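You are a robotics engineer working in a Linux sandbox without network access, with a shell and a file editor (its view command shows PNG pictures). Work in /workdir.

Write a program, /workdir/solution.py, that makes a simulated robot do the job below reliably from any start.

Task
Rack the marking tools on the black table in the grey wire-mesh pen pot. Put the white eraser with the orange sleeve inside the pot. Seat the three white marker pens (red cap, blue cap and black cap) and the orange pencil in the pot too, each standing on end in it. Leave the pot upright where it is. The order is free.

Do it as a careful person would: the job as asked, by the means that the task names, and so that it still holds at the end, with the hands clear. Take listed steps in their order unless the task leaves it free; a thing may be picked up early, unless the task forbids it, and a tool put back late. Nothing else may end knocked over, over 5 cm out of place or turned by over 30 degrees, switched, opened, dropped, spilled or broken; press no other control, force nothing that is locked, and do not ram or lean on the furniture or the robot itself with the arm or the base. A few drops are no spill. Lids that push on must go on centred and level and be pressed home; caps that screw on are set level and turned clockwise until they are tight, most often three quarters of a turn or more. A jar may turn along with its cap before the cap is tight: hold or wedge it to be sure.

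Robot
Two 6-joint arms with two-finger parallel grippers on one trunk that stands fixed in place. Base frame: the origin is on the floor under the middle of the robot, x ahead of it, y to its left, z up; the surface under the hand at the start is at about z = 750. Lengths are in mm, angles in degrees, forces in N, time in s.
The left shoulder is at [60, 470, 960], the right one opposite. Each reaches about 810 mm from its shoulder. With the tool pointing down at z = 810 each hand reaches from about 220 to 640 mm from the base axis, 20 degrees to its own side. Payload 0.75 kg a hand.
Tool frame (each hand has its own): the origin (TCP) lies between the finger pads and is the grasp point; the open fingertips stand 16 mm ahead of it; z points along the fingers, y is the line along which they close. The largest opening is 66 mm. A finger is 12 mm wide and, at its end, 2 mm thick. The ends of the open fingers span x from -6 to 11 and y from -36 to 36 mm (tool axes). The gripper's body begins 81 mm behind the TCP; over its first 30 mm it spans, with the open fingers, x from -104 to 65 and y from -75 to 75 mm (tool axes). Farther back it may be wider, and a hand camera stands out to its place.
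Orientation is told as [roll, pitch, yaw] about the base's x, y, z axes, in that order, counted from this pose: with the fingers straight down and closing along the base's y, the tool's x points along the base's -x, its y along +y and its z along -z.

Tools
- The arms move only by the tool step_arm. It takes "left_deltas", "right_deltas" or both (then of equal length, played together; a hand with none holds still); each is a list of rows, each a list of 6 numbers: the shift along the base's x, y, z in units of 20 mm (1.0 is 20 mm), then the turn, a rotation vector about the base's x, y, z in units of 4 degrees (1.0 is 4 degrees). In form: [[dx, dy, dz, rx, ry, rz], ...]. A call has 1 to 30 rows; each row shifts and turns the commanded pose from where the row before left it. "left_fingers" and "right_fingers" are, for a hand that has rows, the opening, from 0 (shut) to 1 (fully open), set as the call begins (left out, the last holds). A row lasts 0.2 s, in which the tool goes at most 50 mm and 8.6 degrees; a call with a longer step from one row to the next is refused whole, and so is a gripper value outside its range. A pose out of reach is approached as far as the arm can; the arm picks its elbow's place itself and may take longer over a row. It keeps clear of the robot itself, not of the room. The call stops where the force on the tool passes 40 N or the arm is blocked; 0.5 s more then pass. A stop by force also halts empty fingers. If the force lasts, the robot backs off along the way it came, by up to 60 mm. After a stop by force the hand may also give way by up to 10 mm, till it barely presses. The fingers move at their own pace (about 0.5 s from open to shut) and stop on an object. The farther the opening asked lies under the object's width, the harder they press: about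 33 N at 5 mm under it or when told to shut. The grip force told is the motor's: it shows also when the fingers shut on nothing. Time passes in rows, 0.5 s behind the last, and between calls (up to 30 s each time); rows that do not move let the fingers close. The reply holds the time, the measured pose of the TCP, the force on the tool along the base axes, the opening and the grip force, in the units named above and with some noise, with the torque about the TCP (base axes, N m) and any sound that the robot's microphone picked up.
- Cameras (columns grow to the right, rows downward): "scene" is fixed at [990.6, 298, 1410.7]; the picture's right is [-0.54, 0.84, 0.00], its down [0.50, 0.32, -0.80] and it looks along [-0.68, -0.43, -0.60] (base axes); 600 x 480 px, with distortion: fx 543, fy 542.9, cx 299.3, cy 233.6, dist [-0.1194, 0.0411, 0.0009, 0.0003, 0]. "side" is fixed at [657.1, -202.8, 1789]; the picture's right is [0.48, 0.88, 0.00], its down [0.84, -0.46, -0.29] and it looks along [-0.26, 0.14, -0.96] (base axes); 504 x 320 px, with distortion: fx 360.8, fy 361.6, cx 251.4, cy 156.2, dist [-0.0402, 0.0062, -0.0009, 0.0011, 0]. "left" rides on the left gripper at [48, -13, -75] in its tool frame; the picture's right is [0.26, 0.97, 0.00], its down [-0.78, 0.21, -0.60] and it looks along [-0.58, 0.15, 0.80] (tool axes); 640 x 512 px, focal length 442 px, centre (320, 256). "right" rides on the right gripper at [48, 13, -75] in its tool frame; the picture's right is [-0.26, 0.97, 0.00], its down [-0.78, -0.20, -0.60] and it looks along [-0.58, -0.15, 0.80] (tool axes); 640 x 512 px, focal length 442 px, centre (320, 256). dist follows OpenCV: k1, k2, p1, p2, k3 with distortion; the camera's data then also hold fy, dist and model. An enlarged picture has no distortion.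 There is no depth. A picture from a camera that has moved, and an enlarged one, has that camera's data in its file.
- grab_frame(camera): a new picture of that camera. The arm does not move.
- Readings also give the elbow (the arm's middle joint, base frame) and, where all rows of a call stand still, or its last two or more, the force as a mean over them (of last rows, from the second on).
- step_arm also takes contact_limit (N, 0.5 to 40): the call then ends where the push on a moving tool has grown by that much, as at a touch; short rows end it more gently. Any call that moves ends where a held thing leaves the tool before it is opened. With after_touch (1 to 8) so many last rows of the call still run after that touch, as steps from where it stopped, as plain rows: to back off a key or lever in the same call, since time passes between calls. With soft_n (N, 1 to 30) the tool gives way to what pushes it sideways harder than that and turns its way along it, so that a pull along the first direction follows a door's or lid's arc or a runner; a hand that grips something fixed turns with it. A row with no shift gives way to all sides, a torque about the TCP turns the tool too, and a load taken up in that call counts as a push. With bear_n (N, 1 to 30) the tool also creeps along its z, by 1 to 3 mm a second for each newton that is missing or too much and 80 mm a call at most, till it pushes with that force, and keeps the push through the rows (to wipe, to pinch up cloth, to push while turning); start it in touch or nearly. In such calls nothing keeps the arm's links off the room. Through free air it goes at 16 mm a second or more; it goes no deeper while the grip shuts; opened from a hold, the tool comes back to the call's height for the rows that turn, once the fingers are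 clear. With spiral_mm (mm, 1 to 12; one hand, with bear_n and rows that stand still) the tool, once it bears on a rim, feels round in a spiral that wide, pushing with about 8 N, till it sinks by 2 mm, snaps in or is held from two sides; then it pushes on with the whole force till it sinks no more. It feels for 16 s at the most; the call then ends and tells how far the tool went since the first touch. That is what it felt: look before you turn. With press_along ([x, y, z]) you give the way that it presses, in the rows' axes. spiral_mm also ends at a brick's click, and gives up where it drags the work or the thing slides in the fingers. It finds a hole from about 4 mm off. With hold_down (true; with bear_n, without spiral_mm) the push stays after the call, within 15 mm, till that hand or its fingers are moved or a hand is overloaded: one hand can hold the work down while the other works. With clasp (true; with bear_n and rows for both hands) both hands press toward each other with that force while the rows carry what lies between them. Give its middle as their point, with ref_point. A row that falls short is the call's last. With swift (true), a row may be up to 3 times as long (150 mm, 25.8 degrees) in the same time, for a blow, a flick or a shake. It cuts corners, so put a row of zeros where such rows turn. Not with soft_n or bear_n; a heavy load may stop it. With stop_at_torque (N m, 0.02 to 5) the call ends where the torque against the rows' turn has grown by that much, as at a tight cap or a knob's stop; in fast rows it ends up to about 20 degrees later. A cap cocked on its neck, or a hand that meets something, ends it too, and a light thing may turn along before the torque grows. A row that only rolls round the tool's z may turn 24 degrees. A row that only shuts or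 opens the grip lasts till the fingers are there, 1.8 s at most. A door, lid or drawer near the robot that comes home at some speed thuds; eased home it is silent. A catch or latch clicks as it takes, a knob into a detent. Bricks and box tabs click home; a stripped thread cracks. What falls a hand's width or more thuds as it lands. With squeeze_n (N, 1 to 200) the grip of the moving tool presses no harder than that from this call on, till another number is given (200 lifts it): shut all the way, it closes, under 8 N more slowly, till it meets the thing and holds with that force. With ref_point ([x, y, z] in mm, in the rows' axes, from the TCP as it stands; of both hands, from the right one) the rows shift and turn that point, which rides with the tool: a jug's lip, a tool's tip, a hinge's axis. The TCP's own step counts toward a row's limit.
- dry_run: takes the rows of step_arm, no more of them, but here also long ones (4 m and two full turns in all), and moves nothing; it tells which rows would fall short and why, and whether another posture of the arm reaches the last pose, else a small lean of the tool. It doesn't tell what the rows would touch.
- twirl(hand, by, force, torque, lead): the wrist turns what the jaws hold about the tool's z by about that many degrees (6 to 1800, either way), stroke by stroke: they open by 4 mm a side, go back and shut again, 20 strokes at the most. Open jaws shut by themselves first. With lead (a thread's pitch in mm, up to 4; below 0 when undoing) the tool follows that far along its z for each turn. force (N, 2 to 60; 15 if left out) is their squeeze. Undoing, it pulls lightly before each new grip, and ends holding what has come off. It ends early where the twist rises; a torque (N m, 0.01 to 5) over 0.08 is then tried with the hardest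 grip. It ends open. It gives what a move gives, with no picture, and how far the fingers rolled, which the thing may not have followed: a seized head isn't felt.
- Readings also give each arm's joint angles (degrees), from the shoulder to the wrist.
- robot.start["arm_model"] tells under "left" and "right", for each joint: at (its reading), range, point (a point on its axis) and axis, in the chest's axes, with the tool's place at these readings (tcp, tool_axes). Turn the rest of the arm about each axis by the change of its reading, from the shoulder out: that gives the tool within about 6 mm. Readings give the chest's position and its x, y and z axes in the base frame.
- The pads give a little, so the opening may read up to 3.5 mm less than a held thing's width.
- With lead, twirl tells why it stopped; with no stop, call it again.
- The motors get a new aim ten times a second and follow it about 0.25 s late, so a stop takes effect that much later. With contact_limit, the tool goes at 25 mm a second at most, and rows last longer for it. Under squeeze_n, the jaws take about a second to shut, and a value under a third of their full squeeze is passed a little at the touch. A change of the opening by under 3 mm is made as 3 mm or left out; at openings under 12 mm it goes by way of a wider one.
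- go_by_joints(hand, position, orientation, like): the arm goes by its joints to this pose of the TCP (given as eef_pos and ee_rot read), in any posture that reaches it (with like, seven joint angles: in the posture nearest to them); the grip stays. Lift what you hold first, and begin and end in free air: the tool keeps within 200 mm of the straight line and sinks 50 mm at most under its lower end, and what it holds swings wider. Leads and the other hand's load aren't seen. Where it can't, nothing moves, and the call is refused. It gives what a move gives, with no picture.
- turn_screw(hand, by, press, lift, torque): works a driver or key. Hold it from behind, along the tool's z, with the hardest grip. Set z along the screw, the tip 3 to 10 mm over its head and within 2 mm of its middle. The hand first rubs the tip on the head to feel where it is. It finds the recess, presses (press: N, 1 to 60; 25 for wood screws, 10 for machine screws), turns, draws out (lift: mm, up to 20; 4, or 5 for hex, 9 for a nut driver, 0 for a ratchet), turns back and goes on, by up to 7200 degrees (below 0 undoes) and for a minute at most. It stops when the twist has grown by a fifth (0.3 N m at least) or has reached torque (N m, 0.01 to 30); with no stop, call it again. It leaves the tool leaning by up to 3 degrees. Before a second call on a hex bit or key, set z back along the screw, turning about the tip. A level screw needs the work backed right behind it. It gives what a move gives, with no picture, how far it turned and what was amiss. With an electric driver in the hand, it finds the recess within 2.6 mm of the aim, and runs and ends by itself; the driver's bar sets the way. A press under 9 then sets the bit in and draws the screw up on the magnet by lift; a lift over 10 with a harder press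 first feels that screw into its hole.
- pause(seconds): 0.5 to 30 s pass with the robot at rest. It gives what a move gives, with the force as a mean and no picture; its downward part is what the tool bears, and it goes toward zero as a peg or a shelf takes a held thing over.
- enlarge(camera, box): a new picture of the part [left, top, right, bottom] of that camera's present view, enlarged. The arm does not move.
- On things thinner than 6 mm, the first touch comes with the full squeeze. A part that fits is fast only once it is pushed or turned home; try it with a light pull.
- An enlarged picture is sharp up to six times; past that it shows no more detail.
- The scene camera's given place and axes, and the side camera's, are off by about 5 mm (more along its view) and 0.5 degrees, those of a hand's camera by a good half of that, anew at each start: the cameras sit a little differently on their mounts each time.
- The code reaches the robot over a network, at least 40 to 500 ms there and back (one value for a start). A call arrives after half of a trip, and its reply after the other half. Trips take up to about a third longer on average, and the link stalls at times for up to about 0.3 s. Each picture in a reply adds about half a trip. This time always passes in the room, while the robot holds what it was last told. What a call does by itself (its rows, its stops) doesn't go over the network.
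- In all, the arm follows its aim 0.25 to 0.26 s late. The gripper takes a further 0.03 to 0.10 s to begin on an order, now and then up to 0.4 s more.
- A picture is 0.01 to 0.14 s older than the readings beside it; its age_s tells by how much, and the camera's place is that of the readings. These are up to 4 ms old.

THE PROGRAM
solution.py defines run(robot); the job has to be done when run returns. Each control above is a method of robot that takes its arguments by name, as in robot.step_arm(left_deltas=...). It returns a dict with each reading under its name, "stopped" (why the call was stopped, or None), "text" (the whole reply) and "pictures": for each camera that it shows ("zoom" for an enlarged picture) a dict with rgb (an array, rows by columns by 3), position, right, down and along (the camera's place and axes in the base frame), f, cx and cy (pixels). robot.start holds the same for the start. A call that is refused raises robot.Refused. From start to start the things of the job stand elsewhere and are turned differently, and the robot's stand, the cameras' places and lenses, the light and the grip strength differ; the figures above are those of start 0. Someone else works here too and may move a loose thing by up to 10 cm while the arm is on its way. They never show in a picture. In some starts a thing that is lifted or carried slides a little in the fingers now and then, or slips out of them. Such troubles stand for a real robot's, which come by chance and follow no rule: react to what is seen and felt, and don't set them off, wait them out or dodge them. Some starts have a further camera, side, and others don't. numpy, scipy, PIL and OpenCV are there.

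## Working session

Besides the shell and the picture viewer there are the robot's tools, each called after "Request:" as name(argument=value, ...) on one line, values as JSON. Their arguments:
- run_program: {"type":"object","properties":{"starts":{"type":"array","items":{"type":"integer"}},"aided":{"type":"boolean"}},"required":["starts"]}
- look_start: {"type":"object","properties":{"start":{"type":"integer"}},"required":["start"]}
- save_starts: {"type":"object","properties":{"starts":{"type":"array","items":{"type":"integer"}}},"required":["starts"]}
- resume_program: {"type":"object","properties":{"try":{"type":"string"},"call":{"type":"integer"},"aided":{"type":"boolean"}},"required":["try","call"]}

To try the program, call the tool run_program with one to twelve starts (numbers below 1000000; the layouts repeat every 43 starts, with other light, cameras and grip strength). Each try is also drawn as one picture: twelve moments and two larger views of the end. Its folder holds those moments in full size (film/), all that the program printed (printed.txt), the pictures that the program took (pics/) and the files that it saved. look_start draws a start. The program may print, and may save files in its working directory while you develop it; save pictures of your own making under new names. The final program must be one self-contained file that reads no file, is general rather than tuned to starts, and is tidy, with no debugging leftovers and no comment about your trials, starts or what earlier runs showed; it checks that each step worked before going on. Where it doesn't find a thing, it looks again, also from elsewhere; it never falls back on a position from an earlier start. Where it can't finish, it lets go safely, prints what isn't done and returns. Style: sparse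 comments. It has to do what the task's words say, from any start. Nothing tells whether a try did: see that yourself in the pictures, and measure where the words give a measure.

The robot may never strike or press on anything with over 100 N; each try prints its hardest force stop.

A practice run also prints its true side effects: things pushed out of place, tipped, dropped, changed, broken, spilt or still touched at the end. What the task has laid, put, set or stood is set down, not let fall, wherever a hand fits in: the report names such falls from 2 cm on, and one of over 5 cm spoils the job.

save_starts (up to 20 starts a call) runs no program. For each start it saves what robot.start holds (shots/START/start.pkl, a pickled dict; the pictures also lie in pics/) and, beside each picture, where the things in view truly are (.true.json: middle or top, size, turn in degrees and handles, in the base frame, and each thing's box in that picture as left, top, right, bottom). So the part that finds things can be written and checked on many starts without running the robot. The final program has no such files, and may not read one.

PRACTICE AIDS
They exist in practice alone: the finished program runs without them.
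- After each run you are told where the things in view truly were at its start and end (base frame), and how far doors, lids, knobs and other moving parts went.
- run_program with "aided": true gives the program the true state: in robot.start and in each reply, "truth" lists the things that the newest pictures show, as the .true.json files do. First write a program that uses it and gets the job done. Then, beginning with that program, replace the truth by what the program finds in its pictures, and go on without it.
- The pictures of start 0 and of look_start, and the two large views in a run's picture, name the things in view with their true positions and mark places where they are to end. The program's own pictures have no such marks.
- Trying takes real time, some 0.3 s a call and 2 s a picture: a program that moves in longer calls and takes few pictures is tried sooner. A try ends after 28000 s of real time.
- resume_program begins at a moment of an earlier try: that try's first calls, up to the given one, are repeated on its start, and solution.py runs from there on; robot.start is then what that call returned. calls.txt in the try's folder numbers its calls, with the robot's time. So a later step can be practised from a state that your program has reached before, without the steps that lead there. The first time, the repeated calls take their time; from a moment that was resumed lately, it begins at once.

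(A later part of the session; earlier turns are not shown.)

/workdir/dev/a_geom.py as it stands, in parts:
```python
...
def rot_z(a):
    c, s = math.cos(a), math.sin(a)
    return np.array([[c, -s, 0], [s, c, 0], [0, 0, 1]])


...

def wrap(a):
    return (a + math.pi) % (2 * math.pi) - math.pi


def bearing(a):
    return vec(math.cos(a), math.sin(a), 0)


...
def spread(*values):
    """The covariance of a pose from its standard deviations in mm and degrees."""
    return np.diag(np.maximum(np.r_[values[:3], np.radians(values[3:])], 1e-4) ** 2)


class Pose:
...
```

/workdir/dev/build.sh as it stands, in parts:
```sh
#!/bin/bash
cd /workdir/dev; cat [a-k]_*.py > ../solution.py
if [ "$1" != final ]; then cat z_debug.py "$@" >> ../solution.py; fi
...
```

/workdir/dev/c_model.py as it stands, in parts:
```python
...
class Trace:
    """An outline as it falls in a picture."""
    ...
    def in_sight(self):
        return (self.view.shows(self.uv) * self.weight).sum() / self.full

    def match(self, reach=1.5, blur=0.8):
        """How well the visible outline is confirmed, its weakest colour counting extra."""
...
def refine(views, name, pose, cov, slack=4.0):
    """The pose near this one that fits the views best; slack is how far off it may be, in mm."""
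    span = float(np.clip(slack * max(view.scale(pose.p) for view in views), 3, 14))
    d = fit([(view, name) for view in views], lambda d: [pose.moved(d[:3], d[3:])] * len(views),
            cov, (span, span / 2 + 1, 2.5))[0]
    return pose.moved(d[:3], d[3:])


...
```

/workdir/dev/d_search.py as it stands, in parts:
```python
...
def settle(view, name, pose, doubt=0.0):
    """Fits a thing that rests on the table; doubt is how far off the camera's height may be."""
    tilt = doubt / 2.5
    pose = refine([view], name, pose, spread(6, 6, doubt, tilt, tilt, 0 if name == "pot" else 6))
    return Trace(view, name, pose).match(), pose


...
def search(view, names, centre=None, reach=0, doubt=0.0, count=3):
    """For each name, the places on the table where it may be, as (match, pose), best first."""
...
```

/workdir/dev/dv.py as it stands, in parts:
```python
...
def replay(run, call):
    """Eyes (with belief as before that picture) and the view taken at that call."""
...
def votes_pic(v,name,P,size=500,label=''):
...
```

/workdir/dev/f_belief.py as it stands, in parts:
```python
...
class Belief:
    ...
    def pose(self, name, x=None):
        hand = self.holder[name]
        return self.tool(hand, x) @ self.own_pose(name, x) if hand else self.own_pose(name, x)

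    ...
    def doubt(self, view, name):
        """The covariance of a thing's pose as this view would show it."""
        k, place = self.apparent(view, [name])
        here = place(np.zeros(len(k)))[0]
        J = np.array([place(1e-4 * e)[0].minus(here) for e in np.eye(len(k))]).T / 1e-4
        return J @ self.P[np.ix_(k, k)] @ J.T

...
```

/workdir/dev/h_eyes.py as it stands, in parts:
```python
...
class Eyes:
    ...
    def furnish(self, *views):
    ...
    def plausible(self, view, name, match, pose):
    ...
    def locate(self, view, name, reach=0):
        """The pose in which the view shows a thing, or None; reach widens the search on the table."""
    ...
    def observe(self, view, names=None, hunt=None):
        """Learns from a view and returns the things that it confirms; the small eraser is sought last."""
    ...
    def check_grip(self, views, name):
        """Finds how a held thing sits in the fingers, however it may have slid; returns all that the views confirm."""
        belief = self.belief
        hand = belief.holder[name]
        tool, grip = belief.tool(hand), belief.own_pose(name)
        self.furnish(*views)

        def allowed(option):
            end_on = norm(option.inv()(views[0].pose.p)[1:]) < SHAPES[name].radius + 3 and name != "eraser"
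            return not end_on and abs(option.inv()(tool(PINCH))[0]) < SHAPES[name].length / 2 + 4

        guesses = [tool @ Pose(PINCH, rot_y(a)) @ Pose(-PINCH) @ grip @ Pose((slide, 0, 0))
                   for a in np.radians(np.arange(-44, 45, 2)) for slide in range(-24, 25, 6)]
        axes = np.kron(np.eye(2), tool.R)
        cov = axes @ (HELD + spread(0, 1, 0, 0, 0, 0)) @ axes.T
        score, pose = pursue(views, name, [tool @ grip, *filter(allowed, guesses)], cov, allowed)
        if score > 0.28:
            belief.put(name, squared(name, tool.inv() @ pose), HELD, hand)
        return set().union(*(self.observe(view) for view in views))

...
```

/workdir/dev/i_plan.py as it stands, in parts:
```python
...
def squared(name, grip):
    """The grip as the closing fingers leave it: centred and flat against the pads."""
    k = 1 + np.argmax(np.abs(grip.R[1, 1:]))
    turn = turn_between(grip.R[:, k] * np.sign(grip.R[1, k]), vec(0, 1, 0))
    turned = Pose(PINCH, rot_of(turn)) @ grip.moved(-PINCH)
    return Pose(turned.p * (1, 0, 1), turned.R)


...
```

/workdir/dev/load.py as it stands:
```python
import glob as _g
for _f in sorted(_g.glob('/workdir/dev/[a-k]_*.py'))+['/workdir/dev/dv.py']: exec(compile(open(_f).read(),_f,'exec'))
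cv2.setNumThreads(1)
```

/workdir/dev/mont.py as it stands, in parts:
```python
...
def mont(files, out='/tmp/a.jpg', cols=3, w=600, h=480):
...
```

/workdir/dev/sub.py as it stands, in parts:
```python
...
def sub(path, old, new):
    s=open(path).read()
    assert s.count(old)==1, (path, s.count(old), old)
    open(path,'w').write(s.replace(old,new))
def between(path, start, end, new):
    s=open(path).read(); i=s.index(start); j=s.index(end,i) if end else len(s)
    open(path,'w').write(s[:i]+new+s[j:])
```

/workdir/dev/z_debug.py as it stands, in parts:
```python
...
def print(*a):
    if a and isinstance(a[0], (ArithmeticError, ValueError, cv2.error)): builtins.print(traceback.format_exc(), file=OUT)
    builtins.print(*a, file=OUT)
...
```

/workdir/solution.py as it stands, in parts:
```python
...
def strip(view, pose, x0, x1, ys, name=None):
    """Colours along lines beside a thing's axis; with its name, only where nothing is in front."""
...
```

```bash
cd /workdir/dev && python3 - <<'EOF'
from sub import *
import re,glob
between('a_geom.py','def wrap(a)','def bearing','')
for f in ('h_eyes.py','i_plan.py','j_job.py'):
    s=open(f).read()
    s=re.sub(r'squared\((self\.)?name, ','squared(',s)
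    open(f,'w').write(s)
for f in sorted(glob.glob('[a-k]_*.py')):
    s=open(f).read().strip('\n')+'\n'
    open(f,'w').write(s if f.startswith('a_') else '\n\n'+s)
EOF
grep -n "squared(" [a-k]_*.py t21.py t38.py; ./build.sh final; grep -c '' ../solution.py; python3 - <<'EOF'
import re
s=open('/workdir/solution.py').read()
print(len(re.findall(r'\n\n\n\n',s)), re.findall(r'[^\n]\n\n?# -----[^\n]*',s))
EOF
./build.sh; python3 -c "
import random; random.seed(5)
print([n for n in (random.randrange(1000,999999) for _ in range(90)) if n%43<30][:60])"
```

```text
h_eyes.py:298:            belief.put(name, squared(tool.inv() @ pose), HELD, hand)
i_plan.py:84:def squared(grip):
i_plan.py:108:        self.width = grip_width(name, squared(grip))
i_plan.py:346:        grip = squared(grasp.grip)
i_plan.py:365:            if self.room.gap(placed(balls, grasp.tool(pose) @ squared(grasp.grip)), table=False) < gap - 3:
j_job.py:185:        belief.put(name, squared(grasp.grip), HELD, hand)
t21.py:15:            grip=squared(n,g.grip); P=pl.placing(h,grip,g.goal); T=P.tool(grip)
2184 ../solution.py
2184
0 []
2287 ../solution.py
[654159, 268853, 778820, 376951, 834820, 724985, 989230, 776839, 684704, 968127, 556787, 31414, 882168, 489240, 814651, 990181, 262150, 945662, 165470, 390853, 259550, 400253, 571174, 602820, 262442, 14751, 767701, 228257, 428977, 294058, 191920, 910596, 168357, 799936, 836869, 76425, 146508, 648942, 648445, 139664, 2861, 915785, 175571, 304358, 209550, 566416, 711756, 191493, 987684, 207442, 938156, 402838, 314302, 23618, 379735, 175017, 982249, 153779, 277626, 348974]
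```

Request:
run_program(starts=[654159,268853,778820,376951,834820,724985,989230,776839,684704,968127,556787,31414], aided=true)

```text
start 654159: the program ran to its end; ended at 610 s after 333 calls; force stops 0; side effects: none; picture: runs/020_start654159/film.png
truly, at the start (base frame, mm): eraser middle [585.0, -126.0, 756.0], turned 102.0 degrees; pen pot middle [500.0, -124.0, 799.0], turned -90.0 degrees; marker pen middle [499.0, 140.0, 759.0], turned -84.0 degrees; marker pen middle [400.0, -8.0, 759.0], turned 166.0 degrees; marker pen middle [492.0, -416.0, 759.0], turned 19.0 degrees; orange pencil middle [360.0, -92.0, 753.0], turned 20.0 degrees; white tailor's chalk middle [350.0, -324.0, 753.0], turned -90.0 degrees
truly, at the end (base frame, mm): eraser middle [507.0, -118.0, 785.0], turned 119.0 degrees; pen pot middle [501.0, -124.0, 799.0], turned -90.0 degrees; marker pen middle [489.0, -100.0, 821.0], turned -38.0 degrees; marker pen middle [527.0, -127.0, 821.0], turned 79.0 degrees; marker pen middle [490.0, -137.0, 821.0], turned 11.0 degrees; orange pencil middle [476.0, -123.0, 816.0], turned 20.0 degrees; white tailor's chalk middle [350.0, -324.0, 753.0], turned -90.0 degrees
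cpu 110 calls 333 pictures 116 attempts {'eraser': 3, 'pencil': 1, 're

start 268853: the program ran to its end; ended at 667 s after 315 calls; force stops 0; side effects: none; picture: runs/020_start268853/film.png
truly, at the start (base frame, mm): eraser middle [578.0, 66.0, 756.0], turned -106.0 degrees; pen pot middle [630.0, 172.0, 799.0], turned -138.0 degrees; marker pen middle [531.0, 308.0, 759.0], turned -150.0 degrees; marker pen middle [383.0, 338.0, 759.0], turned 51.0 degrees; marker pen middle [365.0, -163.0, 759.0], turned -68.0 degrees; orange pencil middle [363.0, 10.0, 753.0], turned 174.0 degrees; white tailor's chalk middle [350.0, -67.0, 753.0], turned -90.0 degrees
truly, at the end (base frame, mm): eraser middle [645.0, 163.0, 785.0], turned -97.0 degrees; pen pot middle [630.0, 172.0, 799.0], turned -138.0 degrees; marker pen middle [647.0, 185.0, 821.0], turned -58.0 degrees; marker pen middle [627.0, 149.0, 821.0], turned 1.0 degrees; marker pen middle [609.0, 171.0, 821.0], turned -66.0 degrees; orange pencil middle [628.0, 199.0, 818.0], turned 88.0 degrees
cpu 102 calls 315 pictures 114 attempts {'eraser': 3, 'pencil': 1, 're

start 778820: the program ran to its end; ended at 793 s after 366 calls; force stops 1, the hardest at 40 N; side effects: none; picture: runs/020_start778820/film.png
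truly, at the start (base frame, mm): eraser middle [384.0, 100.0, 756.0], turned 107.0 degrees; pen pot middle [442.0, 229.0, 799.0], turned -52.0 degrees; marker pen middle [559.0, 375.0, 759.0], turned 29.0 degrees; marker pen middle [312.0, 354.0, 759.0], turned -42.0 degrees; marker pen middle [510.0, -37.0, 759.0], turned -112.0 degrees; orange pencil middle [302.0, 207.0, 753.0], turned 117.0 degrees; white tailor's chalk middle [300.0, 15.0, 753.0], turned -90.0 degrees
truly, at the end (base frame, mm): eraser middle [442.0, 236.0, 785.0], turned 138.0 degrees; pen pot middle [441.0, 230.0, 799.0], turned -51.0 degrees; marker pen middle [464.0, 229.0, 821.0], turned -123.0 degrees; marker pen middle [450.0, 210.0, 821.0], turned -152.0 degrees; marker pen middle [418.0, 227.0, 821.0], turned -111.0 degrees; orange pencil middle [431.0, 203.0, 817.0], turned 64.0 degrees
the blue marker isn't where it was | cpu 146 calls 366 pictures 134 attempts {'eraser': 2, 'pencil': 1, 're

start 376951: the program ran to its end; ended at 708 s after 393 calls; force stops 1, the hardest at 40 N; side effects: none; picture: runs/020_start376951/film.png
truly, at the start (base frame, mm): eraser middle [583.0, 157.0, 756.0], turned 41.0 degrees; pen pot middle [456.0, 128.0, 799.0], turned -123.0 degrees; marker pen middle [597.0, 320.0, 759.0], turned 161.0 degrees; marker pen middle [389.0, 291.0, 759.0], turned 161.0 degrees; marker pen middle [303.0, -92.0, 759.0], turned -7.0 degrees; orange pencil middle [307.0, 65.0, 753.0], turned -53.0 degrees; white tailor's chalk middle [300.0, -29.0, 753.0], turned -90.0 degrees
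truly, at the end (base frame, mm): eraser middle [461.0, 129.0, 785.0], turned -103.0 degrees; pen pot middle [456.0, 128.0, 799.0], turned -123.0 degrees; marker pen middle [466.0, 109.0, 821.0], turned -118.0 degrees; marker pen middle [443.0, 113.0, 821.0], turned -17.0 degrees; marker pen middle [454.0, 151.0, 821.0], turned -124.0 degrees; orange pencil middle [428.0, 131.0, 818.0], turned 170.0 degrees
the eraser isn't where it was | the eraser isn't where it was | cpu 125 calls 393 pictures 130 attempts {'eraser': 5, 'pencil': 1, 're

start 834820: the program ran to its end; ended at 537 s after 291 calls; force stops 0; side effects: none; picture: runs/020_start834820/film.png
truly, at the start (base frame, mm): eraser middle [493.0, -52.0, 756.0], turned 73.0 degrees; pen pot middle [580.0, 186.0, 799.0], turned 9.0 degrees; marker pen middle [501.0, 277.0, 759.0], turned 175.0 degrees; marker pen middle [278.0, 375.0, 759.0], turned 104.0 degrees; marker pen middle [332.0, 67.0, 759.0], turned 16.0 degrees; orange pencil middle [340.0, 150.0, 753.0], turned 17.0 degrees; white tailor's chalk middle [300.0, -1.0, 753.0], turned -90.0 degrees
truly, at the end (base frame, mm): eraser middle [592.0, 169.0, 785.0], turned -177.0 degrees; pen pot middle [580.0, 186.0, 799.0], turned 10.0 degrees; marker pen middle [599.0, 194.0, 821.0], turned -86.0 degrees; marker pen middle [569.0, 167.0, 821.0], turned -64.0 degrees; marker pen middle [557.0, 196.0, 821.0], turned -85.0 degrees; orange pencil middle [581.0, 212.0, 817.0], turned -87.0 degrees
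cpu 108 calls 291 pictures 98 attempts {'eraser': 2, 'pencil': 1, 'red

start 724985: the program ran to its end; ended at 604 s after 275 calls; force stops 1, the hardest at 40 N; side effects: none; picture: runs/020_start724985/film.png
truly, at the start (base frame, mm): eraser middle [385.0, -333.0, 756.0], turned 95.0 degrees; pen pot middle [450.0, -180.0, 799.0], turned -90.0 degrees; marker pen middle [601.0, 50.0, 759.0], turned 59.0 degrees; marker pen middle [422.0, 70.0, 759.0], turned 167.0 degrees; marker pen middle [270.0, -428.0, 759.0], turned -90.0 degrees; orange pencil middle [325.0, -83.0, 753.0], turned 94.0 degrees; white tailor's chalk middle [300.0, -380.0, 753.0], turned -90.0 degrees
truly, at the end (base frame, mm): eraser middle [454.0, -175.0, 785.0], turned 122.0 degrees; pen pot middle [449.0, -180.0, 799.0], turned -90.0 degrees; marker pen middle [475.0, -185.0, 821.0], turned -49.0 degrees; marker pen middle [441.0, -155.0, 821.0], turned -43.0 degrees; marker pen middle [434.0, -194.0, 821.0], turned -15.0 degrees; orange pencil middle [425.0, -168.0, 818.0], turned 150.0 degrees; white tailor's chalk middle [300.0, -380.0, 753.0], turned -90.0 degrees
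cpu 100 calls 275 pictures 92 attempts {'eraser': 2, 'pencil': 1, 'red

start 989230: the program ran to its end; ended at 674 s after 378 calls; force stops 0; side effects: none; picture: runs/020_start989230/film.png
truly, at the start (base frame, mm): eraser middle [503.0, -232.0, 756.0], turned 2.0 degrees; pen pot middle [493.0, 43.0, 799.0], turned -88.0 degrees; marker pen middle [594.0, 123.0, 759.0], turned 13.0 degrees; marker pen middle [325.0, 87.0, 759.0], turned 5.0 degrees; marker pen middle [462.0, -130.0, 759.0], turned -63.0 degrees; orange pencil middle [235.0, -177.0, 753.0], turned -87.0 degrees; white tailor's chalk middle [300.0, -269.0, 753.0], turned -90.0 degrees
truly, at the end (base frame, mm): eraser middle [508.0, 56.0, 785.0], turned 136.0 degrees; pen pot middle [493.0, 43.0, 799.0], turned -88.0 degrees; marker pen middle [518.0, 35.0, 821.0], turned -80.0 degrees; marker pen middle [494.0, 28.0, 821.0], turned 4.0 degrees; marker pen middle [475.0, 55.0, 821.0], turned 20.0 degrees; orange pencil middle [470.0, 32.0, 817.0], turned 31.0 degrees; white tailor's chalk middle [300.0, -269.0, 753.0], turned -90.0 degrees
cpu 135 calls 378 pictures 136 attempts {'eraser': 2, 'pencil': 2, 're

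start 776839: the program ran to its end; ended at 594 s after 316 calls; force stops 0; side effects: none; picture: runs/020_start776839/film.png
truly, at the start (base frame, mm): eraser middle [555.0, -109.0, 756.0], turned 82.0 degrees; pen pot middle [450.0, 112.0, 799.0], turned -90.0 degrees; marker pen middle [561.0, 199.0, 759.0], turned 13.0 degrees; marker pen middle [395.0, 285.0, 759.0], turned 52.0 degrees; marker pen middle [356.0, -208.0, 759.0], turned 1.0 degrees; orange pencil middle [255.0, -13.0, 753.0], turned 71.0 degrees; white tailor's chalk middle [300.0, -88.0, 753.0], turned -90.0 degrees; narrow cloth offcut middle [665.0, -229.0, 751.0], its own corners [[594.0, -175.0, 751.0], [649.0, -278.0, 752.0], [732.0, -249.0, 750.0], [734.0, -195.0, 762.0]], 100% lying open
truly, at the end (base frame, mm): eraser middle [446.0, 91.0, 785.0], turned 125.0 degrees; pen pot middle [450.0, 112.0, 799.0], turned -90.0 degrees; marker pen middle [473.0, 99.0, 821.0], turned -115.0 degrees; marker pen middle [472.0, 122.0, 821.0], turned -101.0 degrees; marker pen middle [433.0, 115.0, 821.0], turned 33.0 degrees; orange pencil middle [450.0, 139.0, 818.0], turned 89.0 degrees
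cpu 130 calls 316 pictures 120 attempts {'eraser': 2, 'pencil': 1, 're

start 684704: the program ran to its end; ended at 782 s after 370 calls; force stops 0; side effects: none; picture: runs/020_start684704/film.png
truly, at the start (base frame, mm): eraser middle [503.0, -232.0, 756.0], turned 2.0 degrees; pen pot middle [493.0, 43.0, 799.0], turned -88.0 degrees; marker pen middle [594.0, 123.0, 759.0], turned 13.0 degrees; marker pen middle [325.0, 87.0, 759.0], turned 5.0 degrees; marker pen middle [462.0, -130.0, 759.0], turned -63.0 degrees; orange pencil middle [235.0, -177.0, 753.0], turned -87.0 degrees; white tailor's chalk middle [300.0, -269.0, 753.0], turned -90.0 degrees
truly, at the end (base frame, mm): eraser middle [508.0, 53.0, 785.0], turned 127.0 degrees; pen pot middle [494.0, 41.0, 799.0], turned -88.0 degrees; marker pen middle [517.0, 29.0, 821.0], turned -97.0 degrees; marker pen middle [497.0, 20.0, 821.0], turned 11.0 degrees; marker pen middle [478.0, 45.0, 821.0], turned 20.0 degrees; orange pencil middle [471.0, 29.0, 816.0], turned 1.0 degrees; white tailor's chalk middle [300.0, -269.0, 753.0], turned -90.0 degrees
cpu 141 calls 370 pictures 126 attempts {'eraser': 2, 'pencil': 2, 're

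start 968127: the program ran to its end; ended at 682 s after 354 calls; force stops 1, the hardest at 40 N; side effects: none; picture: runs/020_start968127/film.png
truly, at the start (base frame, mm): eraser middle [482.0, -11.0, 756.0], turned -5.0 degrees; pen pot middle [573.0, 90.0, 799.0], turned -107.0 degrees; marker pen middle [540.0, 286.0, 759.0], turned -56.0 degrees; marker pen middle [276.0, 299.0, 759.0], turned -137.0 degrees; marker pen middle [351.0, -230.0, 759.0], turned 24.0 degrees; orange pencil middle [373.0, 79.0, 753.0], turned -40.0 degrees; white tailor's chalk middle [300.0, -109.0, 753.0], turned -90.0 degrees
truly, at the end (base frame, mm): eraser middle [593.0, 80.0, 785.0], turned 119.0 degrees; pen pot middle [573.0, 90.0, 799.0], turned -106.0 degrees; marker pen middle [594.0, 104.0, 821.0], turned -79.0 degrees; marker pen middle [574.0, 69.0, 821.0], turned -5.0 degrees; marker pen middle [553.0, 101.0, 821.0], turned -82.0 degrees; orange pencil middle [569.0, 117.0, 818.0], turned 88.0 degrees
the red marker isn't where it was | cpu 114 calls 354 pictures 124 attempts {'eraser': 2, 'pencil': 2, 're

start 556787: the program ran to its end; ended at 585 s after 321 calls; force stops 0; side effects: none; picture: runs/020_start556787/film.png
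truly, at the start (base frame, mm): eraser middle [488.0, -127.0, 756.0], turned -162.0 degrees; pen pot middle [519.0, 162.0, 799.0], turned -10.0 degrees; marker pen middle [632.0, 258.0, 759.0], turned -23.0 degrees; marker pen middle [252.0, 142.0, 759.0], turned -101.0 degrees; marker pen middle [464.0, -232.0, 759.0], turned -136.0 degrees; orange pencil middle [339.0, -11.0, 753.0], turned 114.0 degrees; white tailor's chalk middle [300.0, -129.0, 753.0], turned -90.0 degrees
truly, at the end (base frame, mm): eraser middle [516.0, 140.0, 785.0], turned -20.0 degrees; pen pot middle [520.0, 162.0, 799.0], turned -11.0 degrees; marker pen middle [542.0, 151.0, 821.0], turned -114.0 degrees; marker pen middle [543.0, 173.0, 821.0], turned -97.0 degrees; marker pen middle [507.0, 154.0, 819.0], turned -115.0 degrees; orange pencil middle [507.0, 185.0, 816.0], turned 64.0 degrees; white tailor's chalk middle [300.0, -129.0, 753.0], turned -90.0 degrees
cpu 125 calls 321 pictures 120 attempts {'eraser': 2, 'pencil': 1, 're

start 31414: the program ran to its end; ended at 685 s after 325 calls; force stops 0; side effects: none; picture: runs/020_start31414/film.png
truly, at the start (base frame, mm): eraser middle [505.0, -91.0, 756.0], turned -133.0 degrees; pen pot middle [529.0, 111.0, 799.0], turned 92.0 degrees; marker pen middle [587.0, 240.0, 759.0], turned -20.0 degrees; marker pen middle [352.0, 368.0, 759.0], turned 111.0 degrees; marker pen middle [452.0, -188.0, 759.0], turned -149.0 degrees; orange pencil middle [374.0, 82.0, 753.0], turned -150.0 degrees; white tailor's chalk middle [335.0, -100.0, 753.0], turned -90.0 degrees
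truly, at the end (base frame, mm): eraser middle [534.0, 98.0, 785.0], turned 89.0 degrees; pen pot middle [528.0, 110.0, 799.0], turned 92.0 degrees; marker pen middle [551.0, 111.0, 821.0], turned -95.0 degrees; marker pen middle [537.0, 130.0, 821.0], turned -72.0 degrees; marker pen middle [508.0, 95.0, 821.0], turned 72.0 degrees; orange pencil middle [501.0, 116.0, 818.0], turned -173.0 degrees
the eraser isn't where it was | cpu 111 calls 325 pictures 108 attempts {'eraser': 3, 'pencil': 1, 're
```

```bash
cd /workdir/runs && for r in 778820 376951 724985 968127; do echo "## $r"; grep -B2 -A2 STOP 020_start$r/dbg.txt | cut -c1-170; done; for r in 376951 778820 31414 968127; do echo "## $r"; grep -B7 -A7 "isn't where" 020_start$r/dbg.txt | grep -v pursue | cut -c1-150 | head -36; done
```

```text
## 778820
[273] go [509.  29. 777.] miss 1.3 off [-0.8  0.9  0. ] w 33.6 F [-7.0, 3.7, 4.8]
[278] touch 1.8 Fz 9.6
[279] STOP stopped in row 1 (left hand): the force on the tool passed its limit at 40 N (the readings are from after the stop); the commanded pose is now the measured one
[280] grip 0 -> 15.7 tool [509.9  26.8 770. ] lowest 752.6
[281] go [510.  27. 790.] miss 11.3 off [ 4.7 -3.3 15.9] w 15.7 F [20.7, -14.2, -9.3]
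## 376951
[304] go [375. -67. 778.] miss 1.0 off [-0.4  0.7 -1. ] w 33.8 F [0.4, -0.9, 5.0]
[309] touch 1.8 Fz 10.1
[310] STOP stopped in row 1 (left hand): the force on the tool passed its limit at 40 N (the readings are from after the stop); the commanded pose is now the measured one
[311] grip 0 -> 15.8 tool [373.2 -66.5 769.6] lowest 751.7
[312] go [373. -66. 790.] miss 6.7 off [ 2.1 -2.7  9.4] w 15.8 F [0.7, -1.2, -9.0]
## 724985
[194] go [ 272. -483.  778.] miss 1.4 off [-1.3  0.4  0.6] w 33.6 F [3.3, 0.3, 7.7]
[198] touch 1.2 Fz 12.2
[199] STOP stopped in row 1 (right hand): the force on the tool passed its limit at 40 N (the readings are from after the stop); the commanded pose is now the measured on
[200] grip 0 -> 19.0 tool [ 272.9 -483.2  769.5] lowest 751.5
[201] go [ 273. -483.  789.] miss 2.5 off [ 1.7 -1.7 -0.9] w 19.0 F [-3.5, 2.5, -12.9]
## 968127
[229] go [ 390. -149.  777.] miss 1.4 off [ 0.5 -0.7  1.7] w 33.6 F [-10.0, 13.5, 1.0]
[234] touch 1.5 Fz 11.9
[235] STOP stopped in row 1 (left hand): the force on the tool passed its limit at 40 N (the readings are from after the stop); the commanded pose is now the measured one
[236] grip 0 -> 15.5 tool [ 390.4 -151.7  768.3] lowest 751.6
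[237] go [ 390. -152.  788.] miss 11.7 off [ 3.  -4.5 17. ] w 15.5 F [9.7, -10.6, -10.4]
## 376951
[18] t=79 left: blu[-4.7 -4.7 -0. ] m0.90; era[-4.5 -3.7  0. ] m0.64; pen[-4.8 -3.1  0.6] m0.56; pot[-5.1 -2.6 -0. ] m0.49
[20] travel left [-43.  41.  53.   8.  81. -67.] err 0.4
[21] t=90 left: era[-4.8 -3.6  0. ] m0.79; pot[-5.2 -2.6 -0. ] m0.49; red[-5.5 -5.7 -0. ] m0.98
[22] travel left [-34.  54.  49.  10.  66. -79.] err 0.5
[23] go [580. 158. 830.] miss 2.8 off [-1.2  1.6 -2.9] w 35.0 F [-9.5, 6.8, 2.4]
lay eraser [560.4 139.1 757.1]
[24] t=94 left: era[-22.4 -17.6   0. ] m0.84
the eraser isn't where it was
!!!!! RECOVER 24
[26] go [580. 158. 830.] miss 0.5 off [-0.2  0.4  0.1] w 35.0 F [1.7, -1.3, -6.9]
===== eraser
plan left cost 0.6 lay slant -102 tool [563. 144. 770.] az 42 cpu 38
[28] travel left [-45.  40.  55.   9.  81. -69.] err 0.3
[29] t=101 left: blu[-5.2 -4.7 -0. ] m0.86; era[-22.2 -17.9   0. ] m0.45; pot[-5.8 -2.8 -0.1] m0.51; red[-5.7 -5.6 -0. ] m0.98
[30] travel left [-36.  52.  52.  10.  65. -81.] err 0.5
[31] go [563. 144. 830.] miss 1.2 off [-0.6 -0.  -1.6] w 35.0 F [2.1, -0.9, 3.1]
[32] t=106 left: era[-22.3 -17.9   0. ] m0.66
[33] go [563. 143. 788.] miss 1.6 off [-0.1  1.5  0. ] w 35.0 F [4.0, -2.3, 4.2]
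lay eraser [577.7 153.7 756.9]
[34] t=108 left: era[-5.1 -2.9  0.1] m0.74; red[-5.7 -5.6 -0.1] m0.89
the eraser isn't where it was
!!!!! RECOVER 34
[36] go [563. 144. 830.] miss 3.7 off [ 1.  -2.5  4.1] w 35.0 F [24.4, -17.5, -3.6]
===== eraser
plan left cost 1.3 lay slant -99 tool [573. 152. 770.] az -121 cpu 40
[38] travel left [-23.  41.  60.  -9.  72.  55.] err 0.4
[39] t=121 left: era[-5.  -2.8  0.1] m0.53
[40] travel left [-27.  56.  44. -13.  72.  95.] err 0.4
## 778820
[174] travel left [-56.  30.  80.   5.  69. -71.] err 0.4
[175] t=415 left: blu[ 2.2  2.5 -0. ] m0.81; pen[1.7 3.2 0.8] m0.86; pot[ 1.4  2.7 -0.6] m0.55
[176] travel left [ -66.   37.   91.   44.   59. -107.] err 0.2
[177] go [363.  73. 827.] miss 0.5 off [-0.2 -0.3 -0.4] w 33.6 F [7.0, -16.6, -6.4]
[178] t=419 left: bla[3.2 4.3 0.1] m0.72
[179] t=419 scene: pen[1.7 3.2 0.8] m0.80; pot[ 1.4  2.7 -0.6] m0.23
[180] t=419 side: bla[3.2 4.3 0. ] m0.89; pen[1.6 3.2 0.8] m0.78; pot[ 1.4  2.7 -0.6] m0.47
the blue marker isn't where it was
!!!!! RECOVER 180
[182] go [363.  73. 827.] miss 0.6 off [-0.   0.1  1. ] w 33.6 F [-6.7, 16.0, 1.7]
===== blue marker
[184] travel left [  8. -25. 128.   0.  77.   0.] err 0.3
[185] t=433 scene: bla[3.2 4.3 0.1] m0.85; pen[1.6 3.2 0.8] m0.89; pot[ 0.3  2.7 -0.7] m0.53
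[186] t=433 side: bla[3.2 4.3 0.1] m0.74; pen[1.6 3.2 0.8] m0.67; pot[ 0.5  2.6 -0.6] m0.01
lay blue marker [433.2  35.5 759. ]
## 31414
[23] go [508. -94. 827.] miss 1.2 off [-0.7  0.2 -1.5] w 38.1 F [-20.9, -15.4, 0.3]
[24] t=97 right: era[-0.4 -6.2  0.1] m0.72
[25] go [508. -94. 785.] miss 1.1 off [-0.4 -1.   0.8] w 38.1 F [5.7, 4.3, 4.7]
[26] t=100 right: 
[27] t=100 scene: pot[-0.4 -4.9 -0.4] m0.65
lay black marker [ 461.8 -186.8  759. ]
[28] t=100 side: bla[ 9.7 -0.7  0. ] m0.36; pot[-1.3 -7.  -0.4] m0.59
the eraser isn't where it was
!!!!! RECOVER 28
[31] go [508. -94. 827.] miss 1.3 off [ 1.1 -0.1  1.1] w 38.1 F [-3.2, -3.5, -8.7]
===== eraser
[32] travel right [ -8. -25. 128.   0.  77.  -0.] err 0.3
lay black marker [ 451.  -194.9  759.6]
[33] t=115 scene: bla[-1.1 -7.7  0. ] m0.72; blu[-1.8 -8.1  0. ] m0.90; pen[-1.4 -7.9  0.7] m0.83; pot[-1.4 -8.  -0.4] m0.64; red[-0.9 -7.9  0.2] m0.9
[34] t=115 side: bla[-0.8 -7.2  0. ] m0.68; blu[-1.6 -8.1  0. ] m0.85; pen[-1.3 -7.8  0.7] m0.48; pot[-1.3 -7.7 -0.4] m0.19; red[-0.9 -7.8  0.2] m0.93
## 968127
plan left cost 0.0 pot slant 50 tool [509. 334. 767.] az -56 cpu 54
[90] travel left [-13.  20.  96.  -8.  55.  43.] err 0.3
[91] t=202 left: pot[ 1.  -0.  -0.3] m0.30; red[ 1.6 -0.2  0.1] m0.81
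[92] travel left [ -4.  24. 115. -69.  31. 106.] err 1.1
[93] go [509. 334. 827.] miss 0.5 off [-0.1  0.3 -0.4] w 33.9 F [-2.1, 1.7, 5.7]
lay red marker [510.4 355.4 759.9]
[94] t=206 left: red[0.7 1.1 0. ] m0.65
the red marker isn't where it was
!!!!! RECOVER 94
[96] go [509. 334. 827.] miss 1.0 off [ 0.8  0.4 -0.5] w 33.9 F [2.9, 0.0, -1.1]
===== red marker
plan left cost 0.0 pot slant 50 tool [477. 403. 767.] az -54 cpu 54
[98] travel left [ -4.  12. 107.  -9.  53.  52.] err 0.5
[99] t=214 left: pot[ 0.1  1.2 -0.4] m0.38; red[1.4 0.8 0. ] m0.80
[100] travel left [  6.  20. 123. -70.  35. 116.] err 0.2
```

```bash
cd /workdir/dev && cat > t49.py <<'EOF'
exec(open('load.py').read())
ims=[]
run='020_start376951'
E,v=replay(run,24); E2,v2=replay(run,29)
ims+=[votes_pic(v,'eraser',E.belief.pose('eraser'),label='24 expected'),votes_pic(v,'eraser',E2.belief.pose('eraser'),label='24 taken'),votes_pic(v2,'eraser',E2.belief.pose('eraser'),label='29')]
E,v=replay(run,32); ims.append(votes_pic(v,'eraser',E.belief.pose('eraser'),label='32'))
run='020_start31414'
for c in (24,26):
    E,v=replay(run,c); ims.append(votes_pic(v,'eraser',E.belief.pose('eraser'),label=f'31414 {c}'))
mont(ims,w=500,h=500)
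EOF
python3 t49.py; grep -A12 "^lay black marker \[ 451" ../runs/020_start31414/dbg.txt | cut -c1-140
```

```text
lay black marker [ 451.  -194.9  759.6]
[33] t=115 scene: bla[-1.1 -7.7  0. ] m0.72; blu[-1.8 -8.1  0. ] m0.90; pen[-1.4 -7.9  0.7] m0.83; pot[-1.4 -8.  -0.4] m0.64; red[-0.9 -7.9 
[34] t=115 side: bla[-0.8 -7.2  0. ] m0.68; blu[-1.6 -8.1  0. ] m0.85; pen[-1.3 -7.8  0.7] m0.48; pot[-1.3 -7.7 -0.4] m0.19; red[-0.9 -7.8  
lay eraser [524.1 -10.3 756. ]
[33] discover era[-0.8 -7.3  0. ]
plan right cost 0.2 stand slant 55 tool [511. -31. 768.] az 58 cpu 44
[35] travel right [ 41.  45.  53.   6.  72. -18.] err 0.2
[36] t=127 right: era[-1.5 -7.1  0. ] m0.80; pot[-1.4 -7.7 -0.5] m0.62; red[-1.1 -7.7  0.2] m0.61
[37] travel right [ 40.  45.  72.  23.  30. -33.] err 0.5
[38] go [511. -31. 828.] miss 0.9 off [-0.6 -0.6  0.3] w 38.1 F [-2.2, -0.9, 4.7]
[39] t=132 right: era[-1.4 -7.3  0. ] m0.80; pot[-1.4 -7.6 -0.5] m0.48
[40] go [511. -31. 786.] miss 0.9 off [-0.1  0.2 -1.5] w 38.1 F [-10.4, -8.0, 5.7]
[41] t=134 right: era[-1.4 -7.2  0.1] m0.64; pot[-1.4 -7.5 -0.6] m0.35
```

View /tmp/a.jpg

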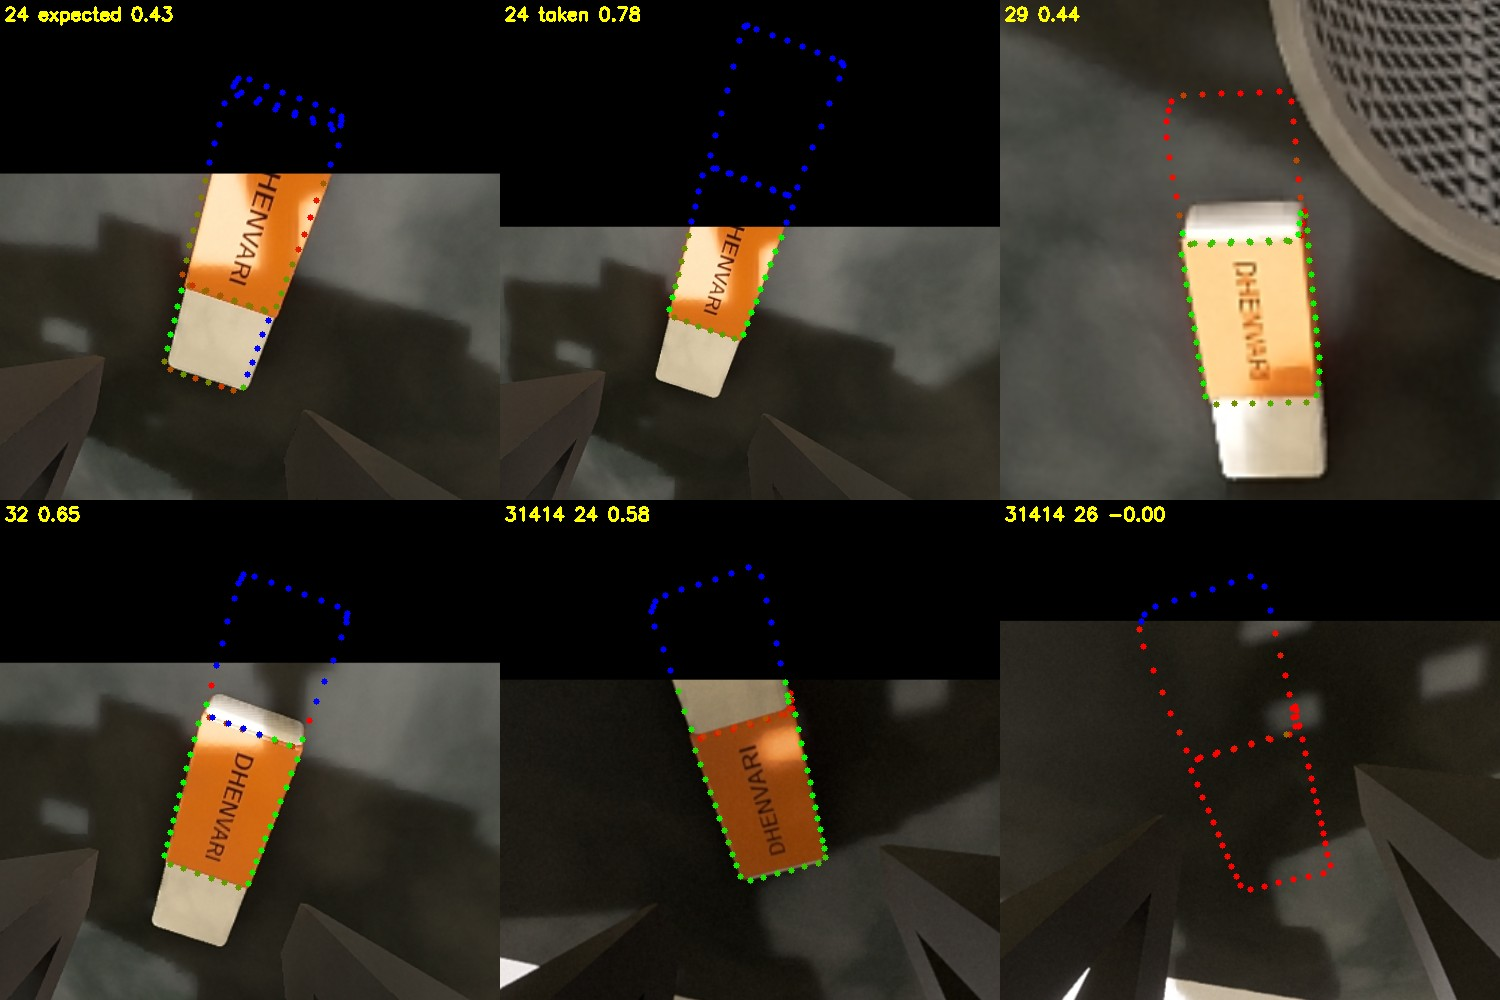

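```bash
cd /workdir/dev && cat > t50.py <<'EOF'
exec(open('load.py').read())
run='020_start376951'
for c in (24,29,32,34):
    E,v=replay(run,c); B=E.belief; name='eraser'
    E.observe(v,[n for n in B.base if n!='eraser']); E.furnish(v)
    ex=B.pose(name); cov=B.doubt(v,name); sigma=math.sqrt(np.linalg.eigvalsh(cov[:3,:3])[-1])
    p=refine([v],name,ex,2*cov+spread(1,1,.5,.3,.3,.5),2*sigma+2); t=Trace(v,name,p)
    print(c,'sigma %.1f'%sigma,'expected %.2f sight %.2f'%(t.match(),t.in_sight()),p.p)
    m,q=settle(v,name,p@Pose((-23,0,0),rot_z(math.pi)),1); print('    twin %.2f sight %.2f'%(m,Trace(v,name,q).in_sight()),q.p)
    for m,q in search(v,[name],ex.p,3*sigma+12+120*(c==29),1,2)[name]: print('    search %.2f sight %.2f'%(m,Trace(v,name,q).in_sight()),q.p,E.plausible(v,name,m,q))
    print('    ->',E.locate(v,name,120*(c==29)).p)
EOF
python3 t50.py
```

```text
24 sigma 1.4 expected 0.72 sight 0.61 [577.7 154.  757.6]
    twin 0.86 sight 0.34 [560.2 138.9 757.7]
    search 0.84 sight 0.34 [560.6 139.2 756.7] True
    search 0.03 sight 0.74 [612.5 135.9 756.1] False
    search 0.01 sight 0.83 [565.6 174.4 756. ] False
    -> [560.4 139.1 757.1]
29 sigma 1.1 expected 0.45 sight 1.00 [560.9 139.1 756.1]
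    twin 0.81 sight 1.00 [578.1 153.9 755.9]
    search 0.37 sight 1.00 [567.2 151.3 761.2] False
    search 0.04 sight 0.99 [415.7 220.4 755.9] False
    search 0.02 sight 1.00 [535.2  99.4 756. ] False
    -> [560.9 139.1 756.1]
32 sigma 1.2 expected 0.65 sight 0.72 [560.1 138.9 756.6]
    twin 0.74 sight 1.00 [577.2 153.7 757. ]
    search 0.64 sight 0.72 [560.  138.7 756.9] True
    search 0.10 sight 1.00 [590.  144.4 756.2] False
    search 0.08 sight 1.00 [569.9 167.3 756. ] False
    -> [560.1 138.9 756.6]
34 sigma 0.8 expected 0.54 sight 0.84 [560.7 139.1 756.5]
    twin 0.74 sight 1.00 [577.6 153.7 757. ]
    search 0.74 sight 1.00 [577.5 153.6 757.1] True
    search 0.54 sight 0.84 [560.8 139.1 756.3] True
    search 0.12 sight 0.52 [538.8 142.9 761. ] False
    -> [577.7 153.7 756.9]
```

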